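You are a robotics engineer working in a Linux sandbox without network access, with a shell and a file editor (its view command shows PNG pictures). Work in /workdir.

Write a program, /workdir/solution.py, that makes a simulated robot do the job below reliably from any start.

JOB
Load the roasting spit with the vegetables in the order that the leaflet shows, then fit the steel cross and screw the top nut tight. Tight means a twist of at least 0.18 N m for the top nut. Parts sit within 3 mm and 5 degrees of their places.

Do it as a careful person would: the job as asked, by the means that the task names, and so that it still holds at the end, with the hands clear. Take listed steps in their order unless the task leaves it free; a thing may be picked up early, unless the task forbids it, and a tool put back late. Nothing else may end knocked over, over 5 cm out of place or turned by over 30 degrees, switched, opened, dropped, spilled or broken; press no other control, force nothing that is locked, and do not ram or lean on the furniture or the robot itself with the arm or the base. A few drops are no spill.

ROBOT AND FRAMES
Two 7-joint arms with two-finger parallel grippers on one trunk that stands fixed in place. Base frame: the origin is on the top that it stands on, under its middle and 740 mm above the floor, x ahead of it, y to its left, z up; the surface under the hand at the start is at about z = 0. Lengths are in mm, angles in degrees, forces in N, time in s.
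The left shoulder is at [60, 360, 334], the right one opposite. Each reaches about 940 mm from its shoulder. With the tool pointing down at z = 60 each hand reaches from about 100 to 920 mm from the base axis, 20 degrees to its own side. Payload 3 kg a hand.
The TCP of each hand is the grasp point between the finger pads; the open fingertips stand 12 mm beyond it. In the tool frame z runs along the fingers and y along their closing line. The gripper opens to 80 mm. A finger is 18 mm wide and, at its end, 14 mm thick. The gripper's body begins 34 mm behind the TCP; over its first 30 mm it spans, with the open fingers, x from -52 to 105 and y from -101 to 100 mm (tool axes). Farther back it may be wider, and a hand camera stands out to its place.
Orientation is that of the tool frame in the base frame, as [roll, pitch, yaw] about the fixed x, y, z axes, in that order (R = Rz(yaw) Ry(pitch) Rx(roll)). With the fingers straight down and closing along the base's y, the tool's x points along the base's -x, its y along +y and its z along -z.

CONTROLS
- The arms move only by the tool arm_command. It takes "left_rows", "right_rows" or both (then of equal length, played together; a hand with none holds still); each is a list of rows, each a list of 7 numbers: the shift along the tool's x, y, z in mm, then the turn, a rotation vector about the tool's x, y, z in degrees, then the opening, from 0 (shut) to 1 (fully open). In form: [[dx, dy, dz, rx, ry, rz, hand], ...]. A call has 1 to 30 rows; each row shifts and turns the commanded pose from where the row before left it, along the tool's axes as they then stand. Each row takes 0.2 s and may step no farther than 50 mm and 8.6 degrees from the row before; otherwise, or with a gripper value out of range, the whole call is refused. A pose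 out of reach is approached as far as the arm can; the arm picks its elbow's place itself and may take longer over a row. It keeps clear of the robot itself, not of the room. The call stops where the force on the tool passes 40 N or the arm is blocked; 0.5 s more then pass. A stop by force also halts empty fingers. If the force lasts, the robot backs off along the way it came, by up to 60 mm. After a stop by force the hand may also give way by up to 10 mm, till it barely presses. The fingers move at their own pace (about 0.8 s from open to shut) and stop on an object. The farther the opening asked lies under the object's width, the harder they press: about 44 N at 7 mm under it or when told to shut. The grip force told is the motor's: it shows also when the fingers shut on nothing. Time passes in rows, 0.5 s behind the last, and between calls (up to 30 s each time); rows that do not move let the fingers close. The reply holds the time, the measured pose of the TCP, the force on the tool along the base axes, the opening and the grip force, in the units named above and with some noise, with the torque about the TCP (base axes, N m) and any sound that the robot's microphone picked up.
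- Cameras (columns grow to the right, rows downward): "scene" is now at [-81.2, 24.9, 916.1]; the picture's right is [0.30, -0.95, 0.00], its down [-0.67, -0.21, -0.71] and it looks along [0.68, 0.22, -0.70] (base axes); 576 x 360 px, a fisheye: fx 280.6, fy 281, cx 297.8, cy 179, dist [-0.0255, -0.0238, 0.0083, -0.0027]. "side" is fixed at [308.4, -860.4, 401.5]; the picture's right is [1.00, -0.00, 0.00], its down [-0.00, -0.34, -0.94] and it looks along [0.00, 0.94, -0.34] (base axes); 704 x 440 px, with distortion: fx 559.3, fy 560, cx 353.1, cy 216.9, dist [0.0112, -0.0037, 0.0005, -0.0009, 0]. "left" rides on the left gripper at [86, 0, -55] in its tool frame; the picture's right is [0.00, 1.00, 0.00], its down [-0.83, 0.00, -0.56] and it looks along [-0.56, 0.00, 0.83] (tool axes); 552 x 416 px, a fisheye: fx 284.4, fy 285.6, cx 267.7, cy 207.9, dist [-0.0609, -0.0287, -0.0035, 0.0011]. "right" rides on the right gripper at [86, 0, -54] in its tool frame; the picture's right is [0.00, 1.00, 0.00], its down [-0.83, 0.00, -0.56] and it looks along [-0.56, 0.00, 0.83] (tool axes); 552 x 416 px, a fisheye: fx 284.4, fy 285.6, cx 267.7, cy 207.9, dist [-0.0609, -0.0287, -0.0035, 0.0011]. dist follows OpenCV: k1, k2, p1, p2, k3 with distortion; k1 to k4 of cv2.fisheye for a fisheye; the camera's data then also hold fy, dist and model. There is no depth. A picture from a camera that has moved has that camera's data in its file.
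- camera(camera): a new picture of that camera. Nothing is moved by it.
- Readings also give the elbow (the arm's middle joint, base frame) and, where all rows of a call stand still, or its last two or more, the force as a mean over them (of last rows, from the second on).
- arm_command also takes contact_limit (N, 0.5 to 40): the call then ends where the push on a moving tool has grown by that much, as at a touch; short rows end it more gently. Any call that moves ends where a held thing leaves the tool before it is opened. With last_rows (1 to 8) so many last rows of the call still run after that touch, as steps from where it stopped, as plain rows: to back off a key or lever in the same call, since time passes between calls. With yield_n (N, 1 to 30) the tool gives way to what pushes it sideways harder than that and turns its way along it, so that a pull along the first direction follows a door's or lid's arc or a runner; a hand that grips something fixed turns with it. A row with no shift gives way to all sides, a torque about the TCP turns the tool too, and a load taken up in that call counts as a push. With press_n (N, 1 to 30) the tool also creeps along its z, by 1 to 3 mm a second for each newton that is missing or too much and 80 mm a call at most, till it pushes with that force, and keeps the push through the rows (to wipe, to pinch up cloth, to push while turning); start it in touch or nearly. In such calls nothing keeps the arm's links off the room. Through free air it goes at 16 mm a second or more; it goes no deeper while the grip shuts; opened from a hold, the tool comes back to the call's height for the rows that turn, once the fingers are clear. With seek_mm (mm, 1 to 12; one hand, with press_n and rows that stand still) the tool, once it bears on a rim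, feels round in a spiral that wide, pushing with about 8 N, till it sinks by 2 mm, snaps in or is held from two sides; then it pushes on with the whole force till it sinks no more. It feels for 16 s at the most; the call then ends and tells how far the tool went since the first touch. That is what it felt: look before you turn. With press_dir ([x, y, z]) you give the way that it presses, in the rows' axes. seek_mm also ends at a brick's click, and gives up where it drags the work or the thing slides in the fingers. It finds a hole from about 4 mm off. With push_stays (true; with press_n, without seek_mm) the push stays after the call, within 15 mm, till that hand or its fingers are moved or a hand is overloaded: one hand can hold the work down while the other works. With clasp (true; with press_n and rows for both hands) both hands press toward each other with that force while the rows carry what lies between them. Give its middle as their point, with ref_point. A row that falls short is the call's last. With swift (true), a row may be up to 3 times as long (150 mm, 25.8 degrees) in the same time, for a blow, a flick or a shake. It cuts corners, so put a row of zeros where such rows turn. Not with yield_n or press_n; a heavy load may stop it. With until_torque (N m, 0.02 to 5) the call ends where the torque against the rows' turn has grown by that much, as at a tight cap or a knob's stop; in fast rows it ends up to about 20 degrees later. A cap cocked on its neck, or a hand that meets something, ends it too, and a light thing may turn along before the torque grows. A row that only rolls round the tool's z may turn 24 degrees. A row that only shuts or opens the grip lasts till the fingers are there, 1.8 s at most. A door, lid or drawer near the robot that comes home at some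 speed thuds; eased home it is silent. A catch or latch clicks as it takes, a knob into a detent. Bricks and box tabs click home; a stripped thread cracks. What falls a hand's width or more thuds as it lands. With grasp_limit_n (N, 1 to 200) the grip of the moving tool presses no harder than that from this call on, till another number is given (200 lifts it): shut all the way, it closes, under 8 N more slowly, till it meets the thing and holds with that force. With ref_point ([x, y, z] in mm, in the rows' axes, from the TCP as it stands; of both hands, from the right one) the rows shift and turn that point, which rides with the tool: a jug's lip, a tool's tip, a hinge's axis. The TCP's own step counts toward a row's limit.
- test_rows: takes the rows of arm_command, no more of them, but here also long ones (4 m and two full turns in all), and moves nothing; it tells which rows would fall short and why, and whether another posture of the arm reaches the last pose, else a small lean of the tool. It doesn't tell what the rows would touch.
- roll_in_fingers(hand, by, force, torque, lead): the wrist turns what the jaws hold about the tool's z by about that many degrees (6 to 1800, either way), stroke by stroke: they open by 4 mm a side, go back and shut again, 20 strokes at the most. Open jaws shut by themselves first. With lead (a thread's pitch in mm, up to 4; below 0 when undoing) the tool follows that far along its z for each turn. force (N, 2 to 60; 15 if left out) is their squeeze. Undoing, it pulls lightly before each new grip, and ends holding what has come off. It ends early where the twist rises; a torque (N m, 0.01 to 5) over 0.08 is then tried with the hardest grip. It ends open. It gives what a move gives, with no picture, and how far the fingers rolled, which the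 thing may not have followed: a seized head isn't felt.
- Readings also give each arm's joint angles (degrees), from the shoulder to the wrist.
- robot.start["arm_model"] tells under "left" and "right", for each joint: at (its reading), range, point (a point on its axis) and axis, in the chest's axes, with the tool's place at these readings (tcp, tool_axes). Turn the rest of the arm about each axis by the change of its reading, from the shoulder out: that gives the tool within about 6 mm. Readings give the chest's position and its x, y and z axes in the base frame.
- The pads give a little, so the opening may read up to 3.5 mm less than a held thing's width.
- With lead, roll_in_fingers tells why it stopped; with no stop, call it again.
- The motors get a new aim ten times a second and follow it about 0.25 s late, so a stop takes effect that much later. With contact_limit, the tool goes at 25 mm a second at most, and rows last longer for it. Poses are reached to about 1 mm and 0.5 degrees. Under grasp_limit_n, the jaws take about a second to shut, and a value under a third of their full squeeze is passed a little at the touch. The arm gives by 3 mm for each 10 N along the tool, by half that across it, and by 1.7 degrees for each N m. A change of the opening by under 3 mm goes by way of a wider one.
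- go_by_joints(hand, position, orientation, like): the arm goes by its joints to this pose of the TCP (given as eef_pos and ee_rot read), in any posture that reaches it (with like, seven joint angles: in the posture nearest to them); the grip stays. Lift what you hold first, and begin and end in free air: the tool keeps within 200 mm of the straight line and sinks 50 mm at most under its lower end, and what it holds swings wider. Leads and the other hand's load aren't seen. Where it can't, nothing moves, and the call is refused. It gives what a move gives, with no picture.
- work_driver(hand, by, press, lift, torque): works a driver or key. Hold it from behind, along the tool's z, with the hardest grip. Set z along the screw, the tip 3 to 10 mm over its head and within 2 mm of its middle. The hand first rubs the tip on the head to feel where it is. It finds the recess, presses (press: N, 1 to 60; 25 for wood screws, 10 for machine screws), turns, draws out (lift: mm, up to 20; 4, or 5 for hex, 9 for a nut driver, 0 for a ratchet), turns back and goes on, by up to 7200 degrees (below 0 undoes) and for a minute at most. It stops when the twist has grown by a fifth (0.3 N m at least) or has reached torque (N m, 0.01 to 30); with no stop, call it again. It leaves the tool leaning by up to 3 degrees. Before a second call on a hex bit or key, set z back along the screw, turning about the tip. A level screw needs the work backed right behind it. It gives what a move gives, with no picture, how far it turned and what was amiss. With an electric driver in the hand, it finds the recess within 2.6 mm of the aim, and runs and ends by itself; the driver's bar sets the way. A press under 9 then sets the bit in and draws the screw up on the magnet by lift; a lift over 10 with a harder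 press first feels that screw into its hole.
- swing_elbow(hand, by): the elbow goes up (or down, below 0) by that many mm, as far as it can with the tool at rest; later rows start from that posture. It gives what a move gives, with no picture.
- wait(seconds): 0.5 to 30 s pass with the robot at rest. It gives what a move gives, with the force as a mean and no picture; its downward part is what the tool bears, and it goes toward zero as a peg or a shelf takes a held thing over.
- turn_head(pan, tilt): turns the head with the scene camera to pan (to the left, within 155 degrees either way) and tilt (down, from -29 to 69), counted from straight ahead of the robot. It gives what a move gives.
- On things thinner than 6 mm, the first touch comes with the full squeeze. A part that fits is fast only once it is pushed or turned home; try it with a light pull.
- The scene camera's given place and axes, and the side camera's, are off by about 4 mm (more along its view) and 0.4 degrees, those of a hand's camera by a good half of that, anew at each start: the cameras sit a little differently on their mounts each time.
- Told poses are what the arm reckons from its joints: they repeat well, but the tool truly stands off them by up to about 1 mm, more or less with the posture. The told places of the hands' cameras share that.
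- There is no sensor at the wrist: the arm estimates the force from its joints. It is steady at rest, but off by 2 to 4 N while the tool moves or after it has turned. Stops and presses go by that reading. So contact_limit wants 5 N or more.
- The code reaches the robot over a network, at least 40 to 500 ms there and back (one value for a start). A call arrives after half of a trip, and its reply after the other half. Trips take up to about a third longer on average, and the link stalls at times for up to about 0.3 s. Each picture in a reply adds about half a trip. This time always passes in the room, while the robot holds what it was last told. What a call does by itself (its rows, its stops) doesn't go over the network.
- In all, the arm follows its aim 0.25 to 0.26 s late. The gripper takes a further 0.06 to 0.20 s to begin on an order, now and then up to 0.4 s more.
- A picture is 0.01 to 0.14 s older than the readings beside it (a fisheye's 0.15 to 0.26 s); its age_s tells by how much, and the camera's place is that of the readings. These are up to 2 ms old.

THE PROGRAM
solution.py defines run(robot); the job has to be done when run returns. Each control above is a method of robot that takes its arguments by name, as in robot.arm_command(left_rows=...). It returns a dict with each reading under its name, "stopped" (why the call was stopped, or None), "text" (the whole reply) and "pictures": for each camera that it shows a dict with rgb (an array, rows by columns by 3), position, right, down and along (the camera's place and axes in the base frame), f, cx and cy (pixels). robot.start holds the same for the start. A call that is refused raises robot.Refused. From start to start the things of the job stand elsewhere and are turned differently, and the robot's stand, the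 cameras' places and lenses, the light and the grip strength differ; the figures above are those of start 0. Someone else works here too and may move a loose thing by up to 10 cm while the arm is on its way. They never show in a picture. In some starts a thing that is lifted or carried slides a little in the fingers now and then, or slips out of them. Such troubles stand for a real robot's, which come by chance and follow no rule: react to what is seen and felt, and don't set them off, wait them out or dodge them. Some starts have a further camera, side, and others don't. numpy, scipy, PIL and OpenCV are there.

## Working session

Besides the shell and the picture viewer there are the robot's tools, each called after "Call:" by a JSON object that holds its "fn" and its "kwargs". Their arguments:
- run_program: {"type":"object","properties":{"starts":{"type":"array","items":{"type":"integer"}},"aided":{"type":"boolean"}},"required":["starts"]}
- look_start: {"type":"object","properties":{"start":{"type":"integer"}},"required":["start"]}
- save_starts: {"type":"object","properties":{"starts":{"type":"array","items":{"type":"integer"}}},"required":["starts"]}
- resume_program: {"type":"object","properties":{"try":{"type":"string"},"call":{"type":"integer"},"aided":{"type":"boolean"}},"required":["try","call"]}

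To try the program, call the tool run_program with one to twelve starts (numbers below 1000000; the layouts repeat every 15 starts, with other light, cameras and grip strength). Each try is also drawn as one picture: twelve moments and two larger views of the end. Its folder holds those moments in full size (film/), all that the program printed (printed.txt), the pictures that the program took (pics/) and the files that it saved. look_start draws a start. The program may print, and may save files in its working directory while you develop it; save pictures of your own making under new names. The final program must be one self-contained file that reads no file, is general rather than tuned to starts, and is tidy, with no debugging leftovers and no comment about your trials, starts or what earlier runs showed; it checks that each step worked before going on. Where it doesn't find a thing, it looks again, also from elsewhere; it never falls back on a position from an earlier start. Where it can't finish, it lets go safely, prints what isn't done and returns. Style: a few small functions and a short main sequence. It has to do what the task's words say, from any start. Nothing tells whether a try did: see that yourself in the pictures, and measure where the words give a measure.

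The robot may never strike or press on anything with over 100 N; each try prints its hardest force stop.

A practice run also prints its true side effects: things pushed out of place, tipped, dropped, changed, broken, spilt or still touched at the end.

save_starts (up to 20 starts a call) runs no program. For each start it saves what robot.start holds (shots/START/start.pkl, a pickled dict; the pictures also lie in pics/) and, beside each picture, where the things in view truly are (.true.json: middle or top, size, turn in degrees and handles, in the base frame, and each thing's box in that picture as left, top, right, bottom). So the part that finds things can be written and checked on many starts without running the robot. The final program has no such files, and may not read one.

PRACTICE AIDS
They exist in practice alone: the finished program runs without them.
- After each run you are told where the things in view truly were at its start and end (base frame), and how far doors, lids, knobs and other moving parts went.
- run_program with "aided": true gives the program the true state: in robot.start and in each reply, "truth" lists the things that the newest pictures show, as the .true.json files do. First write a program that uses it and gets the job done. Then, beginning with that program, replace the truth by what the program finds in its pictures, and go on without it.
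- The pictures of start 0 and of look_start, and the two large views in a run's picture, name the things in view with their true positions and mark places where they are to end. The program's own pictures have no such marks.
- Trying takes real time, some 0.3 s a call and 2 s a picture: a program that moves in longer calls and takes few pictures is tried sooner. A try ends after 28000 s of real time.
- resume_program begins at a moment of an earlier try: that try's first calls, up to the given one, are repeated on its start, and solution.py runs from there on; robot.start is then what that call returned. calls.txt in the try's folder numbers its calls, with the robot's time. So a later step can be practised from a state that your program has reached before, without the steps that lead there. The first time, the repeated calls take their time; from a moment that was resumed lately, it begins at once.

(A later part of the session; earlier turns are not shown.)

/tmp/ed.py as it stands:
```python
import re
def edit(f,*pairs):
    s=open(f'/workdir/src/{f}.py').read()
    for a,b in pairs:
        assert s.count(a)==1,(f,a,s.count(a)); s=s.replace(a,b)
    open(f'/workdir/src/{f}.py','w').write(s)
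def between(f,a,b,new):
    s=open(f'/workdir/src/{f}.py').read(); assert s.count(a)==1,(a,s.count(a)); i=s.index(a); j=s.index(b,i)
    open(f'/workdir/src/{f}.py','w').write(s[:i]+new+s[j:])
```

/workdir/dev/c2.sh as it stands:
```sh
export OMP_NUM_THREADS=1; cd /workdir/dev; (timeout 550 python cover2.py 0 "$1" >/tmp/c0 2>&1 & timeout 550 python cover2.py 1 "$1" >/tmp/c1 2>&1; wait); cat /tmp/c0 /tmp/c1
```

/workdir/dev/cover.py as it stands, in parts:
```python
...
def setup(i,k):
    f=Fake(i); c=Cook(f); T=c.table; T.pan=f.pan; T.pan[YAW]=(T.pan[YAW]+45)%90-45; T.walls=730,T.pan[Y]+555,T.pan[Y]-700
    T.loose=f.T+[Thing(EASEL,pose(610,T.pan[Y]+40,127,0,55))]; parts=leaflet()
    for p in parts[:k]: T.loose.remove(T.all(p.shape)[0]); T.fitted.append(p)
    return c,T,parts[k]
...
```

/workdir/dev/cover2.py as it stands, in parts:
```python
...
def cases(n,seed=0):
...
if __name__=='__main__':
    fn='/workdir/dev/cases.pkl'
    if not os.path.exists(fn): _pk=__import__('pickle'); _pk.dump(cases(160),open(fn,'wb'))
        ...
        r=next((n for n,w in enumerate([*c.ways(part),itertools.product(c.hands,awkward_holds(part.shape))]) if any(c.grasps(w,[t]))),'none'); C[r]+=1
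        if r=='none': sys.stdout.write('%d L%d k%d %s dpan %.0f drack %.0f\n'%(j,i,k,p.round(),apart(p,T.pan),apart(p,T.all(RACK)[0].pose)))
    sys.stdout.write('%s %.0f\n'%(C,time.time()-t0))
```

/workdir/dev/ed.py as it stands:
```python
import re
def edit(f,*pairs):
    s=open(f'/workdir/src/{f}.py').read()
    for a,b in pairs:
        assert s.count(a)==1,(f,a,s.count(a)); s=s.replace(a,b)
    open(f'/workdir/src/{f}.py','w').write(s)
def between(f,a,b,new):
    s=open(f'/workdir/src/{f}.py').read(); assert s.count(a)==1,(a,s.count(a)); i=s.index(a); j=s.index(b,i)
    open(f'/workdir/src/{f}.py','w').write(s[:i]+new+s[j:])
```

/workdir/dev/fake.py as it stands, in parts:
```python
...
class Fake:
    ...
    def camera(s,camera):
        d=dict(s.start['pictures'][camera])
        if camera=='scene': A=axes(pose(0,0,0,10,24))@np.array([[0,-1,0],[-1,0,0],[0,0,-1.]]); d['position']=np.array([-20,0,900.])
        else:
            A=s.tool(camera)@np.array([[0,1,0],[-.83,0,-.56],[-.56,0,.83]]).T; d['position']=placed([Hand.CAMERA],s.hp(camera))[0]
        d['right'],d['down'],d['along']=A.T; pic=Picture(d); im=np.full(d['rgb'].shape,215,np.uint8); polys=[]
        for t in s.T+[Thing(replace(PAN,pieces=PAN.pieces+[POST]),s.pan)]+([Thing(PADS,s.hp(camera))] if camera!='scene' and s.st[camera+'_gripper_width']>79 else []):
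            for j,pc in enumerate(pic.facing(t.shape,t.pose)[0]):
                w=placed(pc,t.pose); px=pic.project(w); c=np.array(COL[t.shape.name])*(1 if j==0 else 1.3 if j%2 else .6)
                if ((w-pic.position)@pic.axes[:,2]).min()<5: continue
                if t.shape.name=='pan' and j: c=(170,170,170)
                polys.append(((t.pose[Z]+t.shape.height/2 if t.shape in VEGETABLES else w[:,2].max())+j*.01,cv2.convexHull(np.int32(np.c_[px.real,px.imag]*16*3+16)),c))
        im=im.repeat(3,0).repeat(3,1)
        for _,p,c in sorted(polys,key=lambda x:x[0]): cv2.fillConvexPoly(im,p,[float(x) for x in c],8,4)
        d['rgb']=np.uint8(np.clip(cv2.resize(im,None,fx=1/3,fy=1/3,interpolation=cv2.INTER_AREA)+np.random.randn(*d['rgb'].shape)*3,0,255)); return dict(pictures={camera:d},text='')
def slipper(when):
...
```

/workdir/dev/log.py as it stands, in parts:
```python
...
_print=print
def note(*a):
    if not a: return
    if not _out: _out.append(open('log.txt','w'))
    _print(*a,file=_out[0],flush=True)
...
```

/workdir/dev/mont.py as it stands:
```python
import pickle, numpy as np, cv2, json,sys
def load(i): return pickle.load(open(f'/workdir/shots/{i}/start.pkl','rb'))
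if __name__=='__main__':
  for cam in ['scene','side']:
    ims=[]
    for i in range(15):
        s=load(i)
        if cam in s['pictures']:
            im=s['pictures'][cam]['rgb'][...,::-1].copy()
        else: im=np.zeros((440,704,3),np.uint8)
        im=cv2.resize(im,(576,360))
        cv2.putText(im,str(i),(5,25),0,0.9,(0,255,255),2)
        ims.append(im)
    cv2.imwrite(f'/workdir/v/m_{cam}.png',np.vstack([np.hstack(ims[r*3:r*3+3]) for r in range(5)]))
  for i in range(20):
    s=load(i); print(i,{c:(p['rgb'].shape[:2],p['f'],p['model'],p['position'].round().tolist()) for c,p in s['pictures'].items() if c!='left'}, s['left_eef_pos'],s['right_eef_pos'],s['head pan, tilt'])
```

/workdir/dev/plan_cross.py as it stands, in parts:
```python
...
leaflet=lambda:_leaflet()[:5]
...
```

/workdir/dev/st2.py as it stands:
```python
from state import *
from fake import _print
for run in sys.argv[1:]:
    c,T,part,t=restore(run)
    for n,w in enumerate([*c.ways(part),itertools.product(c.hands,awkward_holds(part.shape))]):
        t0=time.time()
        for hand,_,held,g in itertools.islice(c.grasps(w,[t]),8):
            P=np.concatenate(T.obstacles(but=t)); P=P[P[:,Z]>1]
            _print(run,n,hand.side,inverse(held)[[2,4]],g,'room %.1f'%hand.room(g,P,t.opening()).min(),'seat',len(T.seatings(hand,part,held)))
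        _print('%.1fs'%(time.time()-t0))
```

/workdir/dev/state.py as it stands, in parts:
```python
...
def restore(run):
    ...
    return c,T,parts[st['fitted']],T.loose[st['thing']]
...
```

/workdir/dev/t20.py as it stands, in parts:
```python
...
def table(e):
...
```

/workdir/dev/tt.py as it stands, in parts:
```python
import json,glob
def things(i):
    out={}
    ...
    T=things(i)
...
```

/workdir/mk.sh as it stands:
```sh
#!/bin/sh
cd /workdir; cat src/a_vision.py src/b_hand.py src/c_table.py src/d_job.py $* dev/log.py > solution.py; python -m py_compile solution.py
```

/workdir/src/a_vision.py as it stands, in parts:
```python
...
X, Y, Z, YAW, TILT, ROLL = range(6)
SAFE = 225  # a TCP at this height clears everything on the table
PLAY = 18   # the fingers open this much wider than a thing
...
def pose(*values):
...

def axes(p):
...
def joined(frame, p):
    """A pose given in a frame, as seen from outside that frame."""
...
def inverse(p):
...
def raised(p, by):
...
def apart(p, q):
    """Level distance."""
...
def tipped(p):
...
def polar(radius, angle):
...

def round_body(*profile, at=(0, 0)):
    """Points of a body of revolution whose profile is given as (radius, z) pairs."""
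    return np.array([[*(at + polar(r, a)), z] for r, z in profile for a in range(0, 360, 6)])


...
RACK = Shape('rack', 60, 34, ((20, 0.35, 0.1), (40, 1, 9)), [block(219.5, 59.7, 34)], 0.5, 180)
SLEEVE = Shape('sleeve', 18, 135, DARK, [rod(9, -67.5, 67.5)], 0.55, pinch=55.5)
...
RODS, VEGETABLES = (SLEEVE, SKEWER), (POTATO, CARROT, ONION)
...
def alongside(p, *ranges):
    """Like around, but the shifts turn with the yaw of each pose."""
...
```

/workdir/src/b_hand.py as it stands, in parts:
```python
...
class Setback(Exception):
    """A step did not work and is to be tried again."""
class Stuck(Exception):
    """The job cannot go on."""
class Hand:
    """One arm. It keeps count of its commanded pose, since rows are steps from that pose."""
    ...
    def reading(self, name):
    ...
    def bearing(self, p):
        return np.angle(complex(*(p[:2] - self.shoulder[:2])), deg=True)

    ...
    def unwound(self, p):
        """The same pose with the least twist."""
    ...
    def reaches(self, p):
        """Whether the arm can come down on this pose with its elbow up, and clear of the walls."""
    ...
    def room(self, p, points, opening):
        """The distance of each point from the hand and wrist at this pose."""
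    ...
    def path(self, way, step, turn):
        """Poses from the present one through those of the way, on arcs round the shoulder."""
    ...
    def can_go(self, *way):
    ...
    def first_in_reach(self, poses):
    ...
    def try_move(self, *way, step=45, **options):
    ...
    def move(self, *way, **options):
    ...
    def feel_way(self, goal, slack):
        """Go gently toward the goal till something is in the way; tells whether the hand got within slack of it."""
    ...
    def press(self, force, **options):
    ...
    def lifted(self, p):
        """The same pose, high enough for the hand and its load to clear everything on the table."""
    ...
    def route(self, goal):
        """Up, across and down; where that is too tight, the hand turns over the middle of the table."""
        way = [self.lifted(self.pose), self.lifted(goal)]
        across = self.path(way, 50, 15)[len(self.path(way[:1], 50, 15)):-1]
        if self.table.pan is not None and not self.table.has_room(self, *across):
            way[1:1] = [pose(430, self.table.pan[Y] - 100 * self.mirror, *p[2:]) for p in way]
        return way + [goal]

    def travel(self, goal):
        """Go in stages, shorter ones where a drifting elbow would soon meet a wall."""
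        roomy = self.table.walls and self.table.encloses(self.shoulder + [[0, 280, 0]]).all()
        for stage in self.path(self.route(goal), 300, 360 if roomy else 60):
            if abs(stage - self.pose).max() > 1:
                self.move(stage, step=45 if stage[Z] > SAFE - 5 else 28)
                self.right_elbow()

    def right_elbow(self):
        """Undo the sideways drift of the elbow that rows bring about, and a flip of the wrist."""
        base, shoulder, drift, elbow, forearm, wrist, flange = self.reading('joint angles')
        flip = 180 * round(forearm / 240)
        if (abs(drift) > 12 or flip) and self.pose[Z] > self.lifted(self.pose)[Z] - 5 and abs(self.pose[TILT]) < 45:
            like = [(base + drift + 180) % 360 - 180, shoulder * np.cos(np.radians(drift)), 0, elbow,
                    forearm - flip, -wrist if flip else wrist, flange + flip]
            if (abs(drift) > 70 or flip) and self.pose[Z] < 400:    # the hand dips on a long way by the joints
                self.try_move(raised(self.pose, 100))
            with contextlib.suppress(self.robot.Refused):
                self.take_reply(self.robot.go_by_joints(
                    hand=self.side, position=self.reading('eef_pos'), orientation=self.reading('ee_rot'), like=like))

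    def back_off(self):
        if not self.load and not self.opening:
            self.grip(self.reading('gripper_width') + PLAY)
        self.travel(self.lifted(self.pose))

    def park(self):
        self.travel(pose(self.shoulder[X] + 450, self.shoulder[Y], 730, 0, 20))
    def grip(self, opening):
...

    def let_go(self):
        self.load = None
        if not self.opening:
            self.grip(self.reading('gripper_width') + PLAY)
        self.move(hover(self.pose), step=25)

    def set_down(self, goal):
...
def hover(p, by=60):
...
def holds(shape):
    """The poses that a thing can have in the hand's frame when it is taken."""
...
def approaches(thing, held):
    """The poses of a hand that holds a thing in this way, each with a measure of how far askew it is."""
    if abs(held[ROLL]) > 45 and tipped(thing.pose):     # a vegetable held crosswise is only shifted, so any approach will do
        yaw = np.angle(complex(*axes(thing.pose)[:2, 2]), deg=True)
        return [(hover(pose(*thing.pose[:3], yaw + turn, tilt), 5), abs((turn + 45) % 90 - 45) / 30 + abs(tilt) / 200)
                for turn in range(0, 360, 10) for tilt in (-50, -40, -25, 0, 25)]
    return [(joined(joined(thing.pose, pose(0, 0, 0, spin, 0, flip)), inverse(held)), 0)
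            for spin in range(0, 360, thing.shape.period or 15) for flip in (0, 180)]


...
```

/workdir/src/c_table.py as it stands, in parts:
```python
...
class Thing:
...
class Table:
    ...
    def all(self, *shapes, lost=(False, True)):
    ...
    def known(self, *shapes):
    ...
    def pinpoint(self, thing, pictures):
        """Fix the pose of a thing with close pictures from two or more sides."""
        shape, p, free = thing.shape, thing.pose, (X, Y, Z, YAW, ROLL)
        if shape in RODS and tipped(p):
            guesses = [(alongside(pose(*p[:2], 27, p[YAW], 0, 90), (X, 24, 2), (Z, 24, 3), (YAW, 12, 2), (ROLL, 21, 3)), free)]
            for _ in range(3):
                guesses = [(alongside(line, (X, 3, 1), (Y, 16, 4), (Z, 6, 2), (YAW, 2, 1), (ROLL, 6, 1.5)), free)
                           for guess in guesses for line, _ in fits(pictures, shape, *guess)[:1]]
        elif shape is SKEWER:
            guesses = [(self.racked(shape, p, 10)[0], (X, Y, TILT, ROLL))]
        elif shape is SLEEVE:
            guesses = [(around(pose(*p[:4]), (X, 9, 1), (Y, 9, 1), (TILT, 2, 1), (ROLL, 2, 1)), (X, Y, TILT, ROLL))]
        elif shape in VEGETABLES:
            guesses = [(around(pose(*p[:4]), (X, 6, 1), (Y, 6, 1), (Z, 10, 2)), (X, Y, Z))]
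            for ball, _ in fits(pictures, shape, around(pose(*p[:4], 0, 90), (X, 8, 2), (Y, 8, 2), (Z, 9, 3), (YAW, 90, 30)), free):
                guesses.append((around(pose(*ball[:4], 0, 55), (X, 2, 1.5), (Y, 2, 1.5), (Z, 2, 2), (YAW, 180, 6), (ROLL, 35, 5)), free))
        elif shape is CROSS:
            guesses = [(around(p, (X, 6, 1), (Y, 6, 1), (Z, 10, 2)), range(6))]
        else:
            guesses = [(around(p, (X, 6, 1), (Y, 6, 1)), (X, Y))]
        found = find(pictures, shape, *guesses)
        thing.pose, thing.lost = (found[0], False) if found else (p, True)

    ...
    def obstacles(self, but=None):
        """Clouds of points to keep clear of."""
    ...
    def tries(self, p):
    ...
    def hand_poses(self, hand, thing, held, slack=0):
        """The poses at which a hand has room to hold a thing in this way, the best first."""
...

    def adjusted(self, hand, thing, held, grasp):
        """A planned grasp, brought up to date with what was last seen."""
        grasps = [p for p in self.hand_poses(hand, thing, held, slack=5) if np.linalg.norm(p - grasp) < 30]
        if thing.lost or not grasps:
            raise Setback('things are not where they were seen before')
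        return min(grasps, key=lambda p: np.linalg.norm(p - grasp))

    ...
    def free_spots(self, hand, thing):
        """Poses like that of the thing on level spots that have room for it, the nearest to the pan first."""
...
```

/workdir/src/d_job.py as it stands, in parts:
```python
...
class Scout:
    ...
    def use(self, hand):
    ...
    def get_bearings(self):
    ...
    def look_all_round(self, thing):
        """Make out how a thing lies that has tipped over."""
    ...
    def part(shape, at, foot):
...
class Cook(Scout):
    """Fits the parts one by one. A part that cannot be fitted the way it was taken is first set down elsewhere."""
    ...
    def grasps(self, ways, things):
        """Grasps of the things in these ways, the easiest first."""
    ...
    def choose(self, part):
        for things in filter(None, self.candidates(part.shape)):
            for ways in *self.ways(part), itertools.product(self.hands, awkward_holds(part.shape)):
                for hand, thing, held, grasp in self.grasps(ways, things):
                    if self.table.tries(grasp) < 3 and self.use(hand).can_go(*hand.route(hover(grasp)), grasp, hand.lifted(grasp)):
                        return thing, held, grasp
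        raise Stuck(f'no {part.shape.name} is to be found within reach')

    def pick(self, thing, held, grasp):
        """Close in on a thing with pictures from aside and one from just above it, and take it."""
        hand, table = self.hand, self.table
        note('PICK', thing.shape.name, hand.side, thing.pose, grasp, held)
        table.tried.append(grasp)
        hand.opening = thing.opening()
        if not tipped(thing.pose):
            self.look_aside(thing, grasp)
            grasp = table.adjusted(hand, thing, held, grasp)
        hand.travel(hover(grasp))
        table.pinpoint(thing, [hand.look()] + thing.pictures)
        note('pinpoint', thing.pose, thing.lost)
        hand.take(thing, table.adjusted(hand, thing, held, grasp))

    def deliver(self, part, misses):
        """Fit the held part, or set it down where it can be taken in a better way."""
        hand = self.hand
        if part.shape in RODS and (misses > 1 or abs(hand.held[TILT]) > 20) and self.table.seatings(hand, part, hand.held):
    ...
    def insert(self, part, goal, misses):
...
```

```bash
cd /workdir && python - <<'E'
import sys; sys.path.insert(0,'/workdir/dev')
from ed import *
edit('b_hand',
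('''        """Up, across and down; where that is too tight, the hand turns over the middle of the table."""''',
 '''        """Up, across and down; where that is too tight, the hand turns upright over the middle of the table."""'''),
('pose(430, self.table.pan[Y] - 100 * self.mirror, *p[2:]) for p in way]','pose(430, self.table.pan[Y] - 100 * self.mirror, p[Z], p[YAW]) for p in way]'),
('''                self.move(stage, step=45 if stage[Z] > SAFE - 5 else 28)
                self.right_elbow()
''','''                self.move(stage, step=45 if stage[Z] > SAFE - 5 else 28)
                self.right_elbow()
'''),
('''        flip = 180 * round(forearm / 240)
        if (abs(drift) > 12 or flip) and self.pose[Z] > self.lifted(self.pose)[Z] - 5 and abs(self.pose[TILT]) < 45:
''','''        flip = 180 * round(forearm / 240)
        if (abs(drift) > (12 if abs(self.pose[TILT]) < 45 else 70) or flip) and self.pose[Z] > self.lifted(self.pose)[Z] - 5:
'''),
('''            self.grip(self.reading('gripper_width') + PLAY)
        self.travel(self.lifted(self.pose))
''','''            self.grip(self.reading('gripper_width') + PLAY)
        self.right_elbow()
        self.travel(self.lifted(self.pose))
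'''),
('''    def let_go(self):''','''    def shove(self, start, end):
        self.opening = 1
        self.travel(raised(start, 50))
        if self.feel_way(start, 3):
            self.feel_way(end, 5)
        self.move(hover(self.pose), step=25)

    def let_go(self):'''))
edit('c_table',('''    def adjusted(self''','''    def strokes(self, hand, thing, way, length):
        """The first and last poses of strokes with which shut fingers can push a thing so far along this way."""
        points, body = np.concatenate(self.obstacles(but=thing)), thing.points()
        track = body[:, :2] + np.arange(0, length, 3)[:, None, None] * way[:2]
        if KDTree(points[points[:, Z] > body[:, Z].max() - thing.shape.width / 2, :2]).query(track)[0].min() < 1:
            return
        behind = thing.pose + way * (((body - thing.pose[:3]) @ way[:3]).min() - 24)
        for turn, aside in itertools.product((0, 90, 180, 270, 45, 135, 225, 315), (0, 6, -6)):
            start = hand.unwound(pose(*behind[:2], 0, thing.pose[YAW] + turn) + aside * pose(-way[Y], way[X]))
            stroke = np.linspace(start, start + way * (length + 10), 8)
            level = self.level(stroke).max()
            stroke[:, Z] = level + 13
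            if all(hand.reaches(p) and hand.room(p, points[points[:, Z] > level + 1], 0).min() > 0.5 for p in stroke):
                yield stroke[[0, -1]]

    def adjusted(self'''))
edit('d_job',('''                        return thing, held, grasp
        raise Stuck(f'no {part.shape.name} is to be found within reach')
''','''                        return thing, held, grasp
            if tipped(things[0].pose) and self.push_clear(things[0]):
                raise Setback('it had to be pushed clear first')
        raise Stuck(f'no {part.shape.name} is to be found within reach')

    def push_clear(self, thing):
        """Push a fallen thing that no hand can take to where one can; tells whether there was a way to."""
        for length, heading in itertools.product((60, 110), (90, 270, 0, 180)):
            way = pose(*polar(1, thing.pose[YAW] + heading))
            if any(self.grasps(itertools.product(self.hands, holds(thing.shape)), [Thing(thing.shape, thing.pose + way * length)])):
                for hand in self.hands:
                    for start, end in self.table.strokes(hand, thing, way, length):
                        if not self.table.tries(start) and self.use(hand).can_go(*hand.route(start), end, hand.lifted(end)):
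                            note('SHOVE', hand.side, thing.pose, start, end)
                            self.table.tried.append(start)
                            thing.lost = True
                            hand.shove(start, end)
                            return True
        return False
'''))
E
./mk.sh; cd dev; python - <<'E'
s=open('cover2.py').read()
s=s.replace("C[r]+=1\n","\n        if r=='none':\n            Hand.shove=lambda h,a,b:sys.stdout.write('  shove %s %s %s\\n'%(h.side,a.round(),b[:2].round()))\n            if c.push_clear(t): C['shove']+=1\n        C[r]+=1\n")
open('cover2.py','w').write(s)
s=open('st2.py').read()
s+="    Hand.shove=lambda h,a,b:_print('shove',h.side,a,b); _print(c.push_clear(t))\n"
open('st2.py','w').write(s)
E
sh c2.sh "[42,128,1,41,57,87,113,137,60,104,103]"; python st2.py 027_start73 027_start82
```

```text
  shove left [ 457. -124.   47. -125.    0.    0.] [ 469. -193.]
42 L6 k1 [ 480. -221.    3.  190.    0.   90.] dpan 244 drack 86
  shove left [ 400. -201.   47.    1.    0.    0.] [ 402. -321.]
1 L5 k4 [ 396. -300.    3.    1.    0.   90.] dpan 284 drack 38
57 L0 k2 [313.  -5.  23. -47.   0.  96.] dpan 31 drack 312
113 L2 k1 [ 476. -245.    3.  182.    0.   90.] dpan 260 drack 62
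60 L13 k1 [ 388. -238.    3.  156.    0.   90.] dpan 262 drack 69
  shove left [ 353. -238.   13.    1.    0.    0.] [ 354. -308.]
103 L2 k0 [ 354. -329.    9.  181.    0.   90.] dpan 306 drack 89
Counter({'none': 6, 'shove': 3}) 85
  shove left [ 364. -223.   13.  -14.    0.    0.] [ 336. -340.]
128 L2 k0 [ 349. -313.    9.  166.    0.   90.] dpan 290 drack 84
  shove right [364. 143.  13.   5.   0.   0.] [373.  24.]
41 L7 k2 [377.  45.   3. 185.   0.  90.] dpan 228 drack 58
87 L13 k0 [ 382. -260.   27.   -2.    0.   76.] dpan 280 drack 55
  shove left [ 450. -201.   47. -175.    0.    0.] [ 456. -271.]
137 L11 k4 [ 464. -300.    3.  185.    0.   90.] dpan 329 drack 56
104 L0 k2 [302.   1.  15.   1.   0.  90.] dpan 23 drack 322
Counter({'none': 5, 'shove': 3}) 74
0.7s
0.9s
027_start73 2 left [73.7 42. ] [386.3 -50.2  13.7 -76.1 -48.   -0. ] room 3.5 seat 8
6.3s
False
0.6s
0.9s
5.2s
False
```

```bash
cd /workdir && python - <<'E'
import sys; sys.path.insert(0,'/workdir/dev')
from ed import *
between('c_table','    def strokes(self','    def adjusted(self','''    def strokes(self, hand, thing, way, length):
        """The first and last poses of strokes with which shut fingers can push a thing so far along this way."""
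        points, body = np.concatenate(self.obstacles(but=thing)), thing.points()
        level, track = self.level(body).min(), body[:, :2] + np.arange(15, length, 3)[:, None, None] * way[:2]
        if KDTree(points[points[:, Z] > body[:, Z].max() - thing.shape.width / 2, :2]).query(track)[0].min() < 1:
            return
        behind = thing.pose + way * (((body - thing.pose[:3]) @ way[:3]).min() - 24)
        for turn, aside in itertools.product((0, 90, 180, 270, 45, 135, 225, 315), (0, 6, -6)):
            start = hand.unwound(pose(*behind[:2], level + 13, thing.pose[YAW] + turn) + aside * pose(-way[Y], way[X]))
            stroke = np.linspace(start, start + way * (length + 10), 8)
            if all(hand.reaches(p) and hand.room(p, points[points[:, Z] > level + 1], 0).min() > 0.5 for p in stroke):
                yield stroke[[0, -1]]

''')
edit('d_job',('product((60, 110), (90','product((40, 70, 110), (90'))
E
./mk.sh; cd dev; cat > /tmp/y.py <<'E'
import sys; sys.path.insert(0,'/workdir/dev')
from state import *
from cover import setup
from fake import _print
def why(c,T,thing):
    clouds=T.obstacles(but=thing); points=np.concatenate(clouds); body=thing.points()
    for length,heading in itertools.product((40,70,110),(90,270,0,180)):
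        way=pose(*polar(1,thing.pose[YAW]+heading))
        g=any(c.grasps(itertools.product(c.hands, holds(thing.shape)), [Thing(thing.shape, thing.pose + way * length)]))
        track=body[:, :2] + np.arange(15, length, 3)[:, None, None] * way[:2]
        d=KDTree(points[points[:, Z] > body[:, Z].max() - thing.shape.width / 2, :2]).query(track)[0].min()
        _print('  ',length,heading,'grasp',g,'track %.1f'%d,[len(list(T.strokes(h,thing,way,length))) for h in c.hands],end=';')
    _print()
for run in '027_start73','027_start82':
    c,T,part,t=restore(run); _print(run); why(c,T,t)
E=pickle.load(open('/workdir/dev/cases.pkl','rb'))
for j in 42,1,113,60,137:
    i,k,p=E[j]; c,T,part=setup(i,4); t=T.all(part.shape)[0]; t.pose=p; _print(j,joined(inverse(T.all(RACK)[0].pose),p)); why(c,T,t)
E
python /tmp/y.py
```

```text
027_start73
   40 90 grasp False track 1.2 [0, 3];   40 270 grasp True track 5.9 [0, 0];   40 0 grasp True track 14.1 [0, 0];   40 180 grasp False track 0.5 [0, 0];   70 90 grasp False track 0.4 [0, 0];   70 270 grasp True track 5.9 [0, 0];   70 0 grasp True track 4.1 [0, 0];   70 180 grasp False track 0.1 [0, 0];   110 90 grasp False track 0.3 [0, 0];   110 270 grasp True track 5.9 [0, 0];   110 0 grasp True track 4.1 [0, 0];   110 180 grasp False track 0.0 [0, 0];
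027_start82
   40 90 grasp False track 16.4 [0, 0];   40 270 grasp False track 0.0 [0, 0];   40 0 grasp False track 7.1 [0, 0];   40 180 grasp False track 0.1 [0, 0];   70 90 grasp False track 16.4 [0, 0];   70 270 grasp False track 0.0 [0, 0];   70 0 grasp False track 0.2 [0, 0];   70 180 grasp False track 0.1 [0, 0];   110 90 grasp False track 16.4 [0, 0];   110 270 grasp False track 0.0 [0, 0];   110 0 grasp True track 0.1 [0, 0];   110 180 grasp True track 0.1 [0, 0];
42 [-67.   53.9 -14.  -66.5   0.   90. ]
   40 90 grasp True track 5.7 [0, 0];   40 270 grasp False track 5.8 [0, 0];   40 0 grasp False track 0.6 [0, 0];   40 180 grasp True track 4.4 [0, 0];   70 90 grasp True track 5.7 [0, 0];   70 270 grasp False track 5.7 [0, 0];   70 0 grasp False track 0.2 [0, 0];   70 180 grasp True track 2.4 [0, 0];   110 90 grasp True track 5.7 [0, 0];   110 270 grasp False track 5.7 [0, 0];   110 0 grasp False track 0.1 [0, 0];   110 180 grasp True track 0.5 [0, 0];
1 [ -1.  -38.1 -14.   88.    0.   90. ]
   40 90 grasp False track 1.7 [0, 0];   40 270 grasp False track 3.5 [0, 0];   40 0 grasp False track 0.1 [0, 0];   40 180 grasp True track 0.6 [0, 0];   70 90 grasp True track 1.7 [0, 0];   70 270 grasp True track 3.5 [0, 0];   70 0 grasp False track 0.1 [0, 0];   70 180 grasp True track 0.0 [0, 0];   110 90 grasp True track 1.4 [0, 0];   110 270 grasp True track 3.5 [0, 0];   110 0 grasp True track 0.1 [0, 0];   110 180 grasp True track 0.0 [0, 0];
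113 [-32.4  52.5 -14.  -78.3   0.   90. ]
   40 90 grasp False track 10.4 [0, 0];   40 270 grasp False track 6.5 [0, 0];   40 0 grasp False track 0.2 [0, 0];   40 180 grasp True track 4.3 [0, 0];   70 90 grasp False track 10.4 [0, 0];   70 270 grasp False track 6.5 [0, 0];   70 0 grasp False track 0.1 [0, 0];   70 180 grasp True track 0.1 [0, 0];   110 90 grasp True track 10.4 [0, 0];   110 270 grasp False track 6.5 [0, 0];   110 0 grasp False track 0.1 [0, 0];   110 180 grasp True track 0.1 [0, 0];
60 [-49.  -48.9 -14.  -99.8   0.   90. ]
   40 90 grasp False track 4.9 [0, 0];   40 270 grasp True track 5.5 [1, 0];   40 0 grasp True track 21.9 [0, 0];   40 180 grasp False track 0.1 [0, 0];   70 90 grasp False track 2.8 [0, 0];   70 270 grasp True track 5.5 [1, 0];   70 0 grasp True track 21.9 [0, 0];   70 180 grasp False track 0.1 [0, 0];   110 90 grasp False track 2.6 [0, 0];   110 270 grasp True track 5.5 [0, 0];   110 0 grasp True track 11.3 [0, 0];   110 180 grasp False track 0.1 [0, 0];
137 [ 42.5  36.6 -14.  -88.4   0.   90. ]
   40 90 grasp True track 2.4 [0, 0];   40 270 grasp False track 1.7 [0, 0];   40 0 grasp False track 0.1 [0, 0];   40 180 grasp True track 17.5 [0, 0];   70 90 grasp True track 2.4 [0, 0];   70 270 grasp False track 0.7 [0, 0];   70 0 grasp False track 0.1 [0, 0];   70 180 grasp True track 17.5 [0, 0];   110 90 grasp True track 2.4 [0, 0];   110 270 grasp False track 0.1 [0, 0];   110 0 grasp True track 0.1 [0, 0];   110 180 grasp True track 17.5 [0, 0];
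```

```bash
cd /workdir && cat dev/plan_cross.py && cat > dev/test_drag.py <<'E'


def _test(robot):
    c=Cook(robot); c.get_bearings(); T=c.table
    def tr(h):
        r=robot.camera(camera=h.side); return [(t['name'][-6:],t['centre'],t['tilt']) for t in r['truth'] if ('skewer' in t['name'] or 'sleeve' in t['name']) and t['tilt']>20]
    for part in leaflet()[:2]:
        h=c.use(c.hands[1]); ways=[(h,x) for x in holds(part.shape) if 39<abs(x[TILT])<47]
        for _,t,held,g in c.grasps(ways,[t for t in T.known(part.shape) if not tipped(t.pose)]):
            if h.can_go(*h.route(hover(g)),g,h.lifted(g)): break
        c.pick(t,held,g)
        def rests():
            for yaw in 0,90,45,135:
                for s in itertools.islice(T.free_spots(h,Thing(part.shape,pose(0,0,0,yaw,90))),20,120):
                    if apart(s,T.pan)>190: yield from T.hand_poses(h,Thing(part.shape,s),h.held)[:1]
        h.set_down(h.first_in_reach(rests())); c.look_all_round(t); h=c.hand; _print('laid',t.pose,t.lost,tr(h))
        for along,off,move,N in (40,0,(0,40),8),(40,6,(0,-40),8),(40,0,(30,0),8):
            u=np.r_[polar(1,t.pose[YAW]-90),0,0,0,0]; v=np.r_[polar(1,t.pose[YAW]),0,0,0,0]; P=np.concatenate(T.obstacles(but=t)); P=P[P[:,Z]>9]
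            ps=[h.unwound(pose(*t.pose[:2],t.pose[Z]+part.shape.width/2+12,t.pose[YAW]+k)+u*along*s+v*off) for k in(0,180) for s in(1,-1)]
            p=max([p for p in ps if h.reaches(p)],key=lambda p:min(h.room(q,P,0).min() for q in(p,p+v*move[0]+u*move[1])))
            h.opening=1; h.travel(raised(p,40)); h.feel_way(raised(p,-4),8); _print('touch',h.pose,h.reading('force'))
            h.press(N); _print('pressed',h.pose,h.reading('force'))
            h.try_move(h.pose+v*move[0]+u*move[1],step=5,press_n=N); _print('dragged',h.pose,h.reading('force'),h.reply['stopped'])
            h.move(raised(h.pose,80)); _print(part.shape.name,along,off,move,tr(h))
            c.look_all_round(t); h=c.hand; _print('seen',t.pose,t.lost)
_run0=run
def run(robot): _test(robot)
E
./mk.sh dev/test_drag.py
```

```text
# ---- development: rods taken crosswise
_leaflet=leaflet
leaflet=lambda:_leaflet()[:5]
_grasps=Cook.grasps
def _cross_grasps(self,ways,things):
    k=len(self.table.fitted); want=[54,64,-40,64,32][k]; side=['right','left','left','right','left'][k]
    if len(self.table.tried)>3: yield from _grasps(self,ways,things)
    for way in sorted(ways,key=lambda w:abs(w[1][TILT]-want)+30*(w[0].side!=side)): yield from _grasps(self,[way],things)
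Cook.grasps=_cross_grasps
```

Call:
{"fn": "run_program", "kwargs": {"starts": [9], "aided": true}}

```text
start 9: the program crashed; ended at 116 s after 66 calls; force stops 0; side effects: sp sleeve is still touched; picture: runs/029_start9/film.png
truly, at the start (base frame, mm): spit pan middle [270.0, 177.0, 88.0], turned -81.0 degrees; post sleeve middle [395.0, -168.0, 101.0], turned -94.0 degrees; skewer middle [407.0, -3.0, 81.0], turned -94.0 degrees; new potato middle [205.0, 362.0, 27.0], turned -86.0 degrees; carrot chunk middle [279.0, 365.0, 22.0], turned -86.0 degrees; red onion middle [353.0, 368.0, 25.0], turned -86.0 degrees; skewer middle [405.0, -43.0, 81.0], turned -94.0 degrees; red onion middle [341.0, 443.0, 25.0], turned -6.0 degrees; carrot chunk middle [267.0, 440.0, 22.0], turned -6.0 degrees; new potato middle [193.0, 438.0, 27.0], turned -6.0 degrees; skewer middle [402.0, -83.0, 81.0], turned -94.0 degrees; new potato middle [193.0, 514.0, 27.0], turned 74.0 degrees; carrot chunk middle [267.0, 517.0, 22.0], turned 74.0 degrees; red onion middle [341.0, 519.0, 25.0], turned 74.0 degrees; skewer middle [399.0, -123.0, 81.0], turned -94.0 degrees; red onion middle [329.0, 595.0, 25.0], turned 154.0 degrees
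truly, at the end (base frame, mm): spit pan middle [270.0, 177.0, 88.0], turned -81.0 degrees; post sleeve middle [395.0, -168.0, 102.0], turned -94.0 degrees; skewer middle [407.0, -3.0, 81.0], turned -94.0 degrees; new potato middle [205.0, 362.0, 27.0], turned -86.0 degrees; carrot chunk middle [279.0, 365.0, 22.0], turned -86.0 degrees; red onion middle [353.0, 368.0, 25.0], turned -86.0 degrees; skewer middle [405.0, -43.0, 81.0], turned -94.0 degrees; red onion middle [341.0, 443.0, 25.0], turned -6.0 degrees; carrot chunk middle [267.0, 440.0, 22.0], turned -6.0 degrees; new potato middle [193.0, 438.0, 27.0], turned -6.0 degrees; skewer middle [402.0, -83.0, 81.0], turned -94.0 degrees; new potato middle [193.0, 514.0, 27.0], turned 74.0 degrees; carrot chunk middle [267.0, 517.0, 22.0], turned 74.0 degrees; red onion middle [341.0, 519.0, 25.0], turned 74.0 degrees; skewer middle [399.0, -123.0, 81.0], turned -94.0 degrees; red onion middle [329.0, 595.0, 25.0], turned 154.0 degrees
Traceback (most recent call last):
  File "solution.py", line 1270, in run
    try: _run(r)
         ~~~~^^^
  File "solution.py", line 1235, in run
    def run(robot): _test(robot)
                    ~~~~~^^^^^^^
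  File "solution.py", line 1224, in _test
    h.set_down(h.first_in_reach(rests())); c.look_all_round(t); h=c.hand; _print('laid',t.pose,t.lost,tr(h))
    ~~~~~~~~~~^^^^^^^^^^^^^^^^^^^^^^^^^^^
  File "solution.py", line 577, in set_down
    self.travel(raised(goal, 60))
                ~~~~~~^^^^^^^^^^
  File "solution.py", line 52, in raised
    return p + pose(0, 0, by)
           ~~^~~~~~~~~~~~~~~~
TypeError: unsupported operand type(s) for +: 'NoneType' and 'float'
```

```bash
cd /workdir && grep -v "fit " runs/029_start9/log.txt | tail -12 | cut -c1-200; sed -i 's/if 39<abs(x\[TILT\])<47\]/if 45<x[TILT]<47]/; s/T.hand_poses(h,Thing(part.shape,s),h.held)/T.hand_poses(h,Thing(part.shape,s),h.held,3)/; s/,20,120)/,0,200)/' dev/test_drag.py; ./mk.sh dev/test_drag.py; cd dev; sed -i "s/return dict(pictures={camera:d},text='')/return dict(pictures={camera:d},text='',truth=[])/" fake.py; timeout 500 python fake.py 9 2>&1 | tail -12 | cut -c1-200
```

```text
   #57 103s/213 arm_ r  [539.8, -78.9, 244.8] [179.7, -40.0, -119.5] F [-3.6, 0.0, -0.6] Mz 0.35 w 35.6 0.0 q [47, 30, -14, 89, -10, 98, -25]
   #58 104s/214 go_b r {'hand': 'right', 'position': [539.8, -78.9, 244.8], 'orientation': [179.7, -40.0, -119.5], 'like': [33.599999999999994, np.float64(29.365571596009833), 0, 89.3, -10.2, 97.5, -2
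   #59 camera {'camera': 'right'}
   #60 107s/220 arm_ r  [426.3, -140.3, 247.3] [179.4, -41.2, -138.1] F [0.1, 0.2, 0.7] Mz 0.17 w 35.6 0.0 q [36, 11, -3, 117, -5, 93, -7]
   #61 108s/223 arm_ r  [426.5, -139.8, 206.1] [179.3, -41.2, -138.0] F [-1.3, -1.2, -0.5] Mz 0.26 w 35.6 0.1 q [36, 14, -3, 118, -4, 88, -7]
   #62 camera {'camera': 'right'}
pinpoint [ 395.  -167.8  101.5   86.4   -0.2    0.2] False
   #63 110s/229 arm_ r  [416.9, -148.1, 191.5] [179.9, -40.5, -138.5] F [-1.8, -0.7, -1.1] Mz 0.23 w 35.6 0.2 q [36, 13, -3, 122, -5, 85, -6]
   #64 114s/234 arm_ r {'contact_limit': 9} [397.6, -165.1, 160.4] [179.9, -40.5, -138.5] F [0.3, 0.1, 1.6] Mz -0.07 w 35.6 0.0 q [35, 13, -3, 128, -5, 79, -6]
   #65 115s/238 arm_ r  [397.6, -165.1, 160.5] [179.9, -40.5, -138.4] F [0.1, 0.0, 1.7] Mz -0.06 w 17.3 23.4 q [35, 13, -3, 128, -5, 79, -6]
load [ 35.5   0.  -47.3   0.   40.2   0. ]
   #66 116s/241 arm_ r  [397.1, -165.8, 160.4] [179.7, -39.9, -138.3] F [0.6, -0.2, 1.6] Mz -0.02 w 17.3 22.3 q [35, 12, -3, 129, -5, 78, -6]
    def run(robot): _test(robot)
                    ~~~~~^^^^^^^
  File "/workdir/solution.py", line 1224, in _test
    h.set_down(h.first_in_reach(rests())); c.look_all_round(t); h=c.hand; _print('laid',t.pose,t.lost,tr(h))
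    ~~~~~~~~~~^^^^^^^^^^^^^^^^^^^^^^^^^^^
  File "/workdir/solution.py", line 577, in set_down
    self.travel(raised(goal, 60))
                ~~~~~~^^^^^^^^^^
  File "/workdir/solution.py", line 52, in raised
    return p + pose(0, 0, by)
           ~~^~~~~~~~~~~~~~~~
TypeError: unsupported operand type(s) for +: 'NoneType' and 'float'
```

```bash
cd /workdir && sed -i 's/if 45<x\[TILT\]<47\]/if -41<x[TILT]<-39]/' dev/test_drag.py; ./mk.sh dev/test_drag.py; cd dev; timeout 500 python fake.py 9 2>&1 | tail -12 | cut -c1-200
```

```text
    def run(robot): _test(robot)
                    ~~~~~^^^^^^^
  File "/workdir/solution.py", line 1224, in _test
    h.set_down(h.first_in_reach(rests())); c.look_all_round(t); h=c.hand; _print('laid',t.pose,t.lost,tr(h))
    ~~~~~~~~~~^^^^^^^^^^^^^^^^^^^^^^^^^^^
  File "/workdir/solution.py", line 577, in set_down
    self.travel(raised(goal, 60))
                ~~~~~~^^^^^^^^^^
  File "/workdir/solution.py", line 52, in raised
    return p + pose(0, 0, by)
           ~~^~~~~~~~~~~~~~~~
TypeError: unsupported operand type(s) for +: 'NoneType' and 'float'
```

```bash
cd /workdir/dev && tail -3 /tmp/fk/log9.txt | cut -c1-200; cat > /tmp/y.py <<'E'
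import sys; sys.path.insert(0,'/workdir/dev')
from cover import *
from fake import _print
c,T,part=setup(9,0); h=c.hands[1]
for yaw in 0,90,45,135:
    S=list(T.free_spots(h,Thing(part.shape,pose(0,0,0,yaw,90)))); _print(yaw,len(S),[(round(x[TILT]),sum(bool(T.hand_poses(h,Thing(part.shape,s),x,3)) for s in S[:10])) for x in holds(SLEEVE)[:14]], S[:2])
E
python /tmp/y.py
```

```text
   #182 222s/48 arm_ r  [403.23, 1.76, 139.68] [-179.47, 41.29, 146.28] F [0.0, 0.0, 0.0] Mz 0.0 w 5 0.1 q [36, 17, 4, 98, -1, 65, 40] 
load [-35.3   0.  -47.1   0.  -40.    0. ]
   #183 223s/48 arm_ r  [405.26, -0.7, 139.8] [-179.99, 39.99, 145.94] F [0.0, 0.0, 0.0] Mz 0.0 w 5 0.1 q [36, 17, 4, 98, -1, 65, 40] 
0 19 [(80, 5), (64, 3), (54, 0), (46, 0), (40, 0), (32, 0), (24, 0), (12, 0), (0, 0), (-20, 0), (-30, 0), (-40, 1), (-60, 3), (-80, 6)] [array([410.,  65.,   9.,   0.,  90.,   0.]), array([ 270., -187.,    9.,    0.,   90.,    0.])]
90 51 [(80, 2), (64, 0), (54, 0), (46, 0), (40, 0), (32, 0), (24, 0), (12, 0), (0, 0), (-20, 0), (-30, 0), (-40, 0), (-60, 1), (-80, 10)] [array([410., 177.,   9.,  90.,  90.,   0.]), array([410., 149.,   9.,  90.,  90.,   0.])]
45 41 [(80, 4), (64, 1), (54, 0), (46, 0), (40, 0), (32, 0), (24, 0), (12, 0), (0, 0), (-20, 0), (-30, 0), (-40, 0), (-60, 5), (-80, 10)] [array([354.,  65.,   9.,  45.,  90.,   0.]), array([382.,  93.,   9.,  45.,  90.,   0.])]
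135 30 [(80, 1), (64, 0), (54, 0), (46, 0), (40, 0), (32, 0), (24, 0), (12, 0), (0, 0), (-20, 0), (-30, 0), (-40, 0), (-60, 0), (-80, 8)] [array([382., 261.,   9., 135.,  90.,   0.]), array([410., 233.,   9., 135.,  90.,   0.])]
```

```bash
cd /workdir && sed -i 's/in leaflet()\[:2\]:/in leaflet()[1::-1]:/; s/apart(s,T.pan)>190/apart(s,T.pan)>170/; s/for yaw in 0,90,45,135:/for yaw in 0,90,45,135,20,160,70,110:/' dev/test_drag.py; ./mk.sh dev/test_drag.py; cd dev; timeout 500 python fake.py 9 2>&1 | tail -3 | cut -c1-200
```

```text
sleeve 40 0 (30, 0) []
seen [ 466.     9.    10.4 -126.4  -90.   143.6] True
layout 9 clock 367 lifts 2 cpu 67
```

Call:
{"fn": "run_program", "kwargs": {"starts": [9], "aided": true}}

```text
start 9: the program crashed; ended at 204 s after 109 calls; force stops 1, the hardest at 40 N; side effects: sp sleeve is still touched; picture: runs/030_start9/film.png
truly, at the start (base frame, mm): spit pan middle [270.0, 177.0, 88.0], turned -81.0 degrees; post sleeve middle [395.0, -168.0, 101.0], turned -94.0 degrees; skewer middle [407.0, -3.0, 81.0], turned -94.0 degrees; new potato middle [205.0, 362.0, 27.0], turned -86.0 degrees; carrot chunk middle [279.0, 365.0, 22.0], turned -86.0 degrees; red onion middle [353.0, 368.0, 25.0], turned -86.0 degrees; skewer middle [405.0, -43.0, 81.0], turned -94.0 degrees; red onion middle [341.0, 443.0, 25.0], turned -6.0 degrees; carrot chunk middle [267.0, 440.0, 22.0], turned -6.0 degrees; new potato middle [193.0, 438.0, 27.0], turned -6.0 degrees; skewer middle [402.0, -83.0, 81.0], turned -94.0 degrees; new potato middle [193.0, 514.0, 27.0], turned 74.0 degrees; carrot chunk middle [267.0, 517.0, 22.0], turned 74.0 degrees; red onion middle [341.0, 519.0, 25.0], turned 74.0 degrees;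 skewer middle [399.0, -123.0, 81.0], turned -94.0 degrees; red onion middle [329.0, 595.0, 25.0], turned 154.0 degrees
truly, at the end (base frame, mm): spit pan middle [270.0, 177.0, 88.0], turned -81.0 degrees; post sleeve middle [394.0, -168.0, 102.0], turned -94.0 degrees; skewer middle [354.0, -243.0, 3.0], turned -90.0 degrees; new potato middle [205.0, 362.0, 27.0], turned -86.0 degrees; carrot chunk middle [279.0, 365.0, 22.0], turned -86.0 degrees; red onion middle [353.0, 368.0, 25.0], turned -86.0 degrees; skewer middle [405.0, -43.0, 81.0], turned -94.0 degrees; red onion middle [341.0, 443.0, 25.0], turned -6.0 degrees; carrot chunk middle [267.0, 440.0, 22.0], turned -6.0 degrees; new potato middle [193.0, 438.0, 27.0], turned -6.0 degrees; skewer middle [402.0, -83.0, 81.0], turned -94.0 degrees; new potato middle [193.0, 514.0, 27.0], turned 74.0 degrees; carrot chunk middle [267.0, 517.0, 22.0], turned 74.0 degrees; red onion middle [341.0, 519.0, 25.0], turned 74.0 degrees; skewer middle [399.0, -123.0, 81.0], turned -94.0 degrees; red onion middle [329.0, 595.0, 25.0], turned 154.0 degrees
laid [ 353.8 -242.7   10.5  143.7  -90.   143.8] True [('skewer', [354.0, -243.0, 3.0], 90)]
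Traceback (most recent call last):
  File "solution.py", line 1270, in run
    try: _run(r)
         ~~~~^^^
  File "solution.py", line 1235, in run
    def run(robot): _test(robot)
                    ~~~~~^^^^^^^
  File "solution.py", line 1229, in _test
    h.opening=1; h.travel(raised(p,40)); h.feel_way(raised(p,-4),8); _print('touch',h.pose,h.reading('force'))
                 ~~~~~~~~^^^^^^^^^^^^^^
  File "solution.py", line 517, in travel
    self.move(stage, step=45 if stage[Z] > SAFE - 5 else 28)
    ~~~~~~~~~^^^^^^^^^^^^^^^^^^^^^^^^^^^^^^^^^^^^^^^^^^^^^^^
  File "solution.py", line 484, in move
    raise (Setback if len(self.blocked) < 6 else Stuck)(f'the {self.side} arm stopped short')
<run_path>.Setback: the right arm stopped short
```

```bash
cd /workdir && python - <<'E'
import sys; sys.path.insert(0,'/workdir/dev')
from ed import *
edit('a_vision',('''def round_body(''','''def heading(vector):
    return np.angle(complex(*vector[:2]), deg=True)


def round_body('''))
edit('b_hand',('np.angle(complex(*(p[:2] - self.shoulder[:2])), deg=True)','heading(p[:2] - self.shoulder[:2])'),
('np.angle(complex(*axes(thing.pose)[:2, 2]), deg=True)','heading(axes(thing.pose)[:, 2])'))
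edit('c_table',('''            guesses = [(alongside(pose(*p[:2], 27, p[YAW], 0, 90), (X''','''            level = pose(*p[:2], 27, heading(axes(p)[:, 2]) + 90, 0, 90)
            guesses = [(alongside(level, (X'''))
s=open('dev/test_drag.py').read()
s=s.replace("            h.opening=1; h.travel","            if t.lost or min(h.room(q,P,0).min() for q in(p,p+v*move[0]+u*move[1]))<4: _print('no room'); continue\n            h.opening=1; h.travel").replace("if apart(s,T.pan)>170:","if apart(s,T.pan)>170 and all(apart(s,o.pose)>115 for o in T.known(*RODS)):")
open('dev/test_drag.py','w').write(s)
E
./mk.sh dev/test_drag.py; cd dev; export OMP_NUM_THREADS=1; (timeout 500 python fake.py 9 2>&1 | grep -v "touch\|pressed" | cut -c1-150 > /tmp/f9 & timeout 500 python fake.py 7 2>&1 | grep -v "touch\|pressed" | cut -c1-150 >/tmp/f7; wait); cat /tmp/f9 /tmp/f7
```

```text
laid [ 298.  -271.     9.    67.8    0.    90. ] False []
Traceback (most recent call last):
  File "/workdir/dev/fake.py", line 76, in <module>
    try: run(f)
         ~~~^^^
  File "/workdir/solution.py", line 1276, in run
    try: _run(r)
         ~~~~^^^
  File "/workdir/solution.py", line 1241, in run
    def run(robot): _test(robot)
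                    ~~~~~^^^^^^^
  File "/workdir/solution.py", line 1233, in _test
    p=max([p for p in ps if h.reaches(p)],key=lambda p:min(h.room(q,P,0).min() for q in(p,p+v*move[0]+u*move[1])))
ValueError: max() iterable argument is empty
laid [ 206. -128.   10.   90.    0.   90.] False []
dragged [ 286. -128.   21.  -90.    0.    0.] [0.0, 0.0, 0.0] None
skewer 40 0 (0, 40) []
seen [ 206. -128.    9.   90.    0.   90.] False
dragged [ 206. -122.   20.  -90.    0.    0.] [0.0, 0.0, 0.0] None
skewer 40 6 (0, -40) []
seen [ 206. -128.    9.   90.    0.   90.] False
dragged [166. -98.  20. -90.   0.   0.] [0.0, 0.0, 0.0] None
skewer 40 0 (30, 0) []
seen [ 206. -128.    9.   90.    0.   90.] False
laid [346.7 -98.3   9.   47.    0.   90. ] False []
dragged [ 405.2 -152.8   26.    47.     0.    -0. ] [0.0, 0.0, 0.0] None
sleeve 40 0 (0, 40) []
seen [346.7 -98.3   9.   47.    0.   90. ] False
dragged [350.8 -93.8  26.   47.    0.   -0. ] [0.0, 0.0, 0.0] None
sleeve 40 6 (0, -40) []
seen [346.7 -98.3   9.   47.    0.   90. ] False
dragged [337.9 -49.1  26.   47.   -0.    0. ] [0.0, 0.0, 0.0] None
sleeve 40 0 (30, 0) []
seen [346.7 -98.3   9.   47.    0.   90. ] False
layout 7 clock 380 lifts 2 cpu 82
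```

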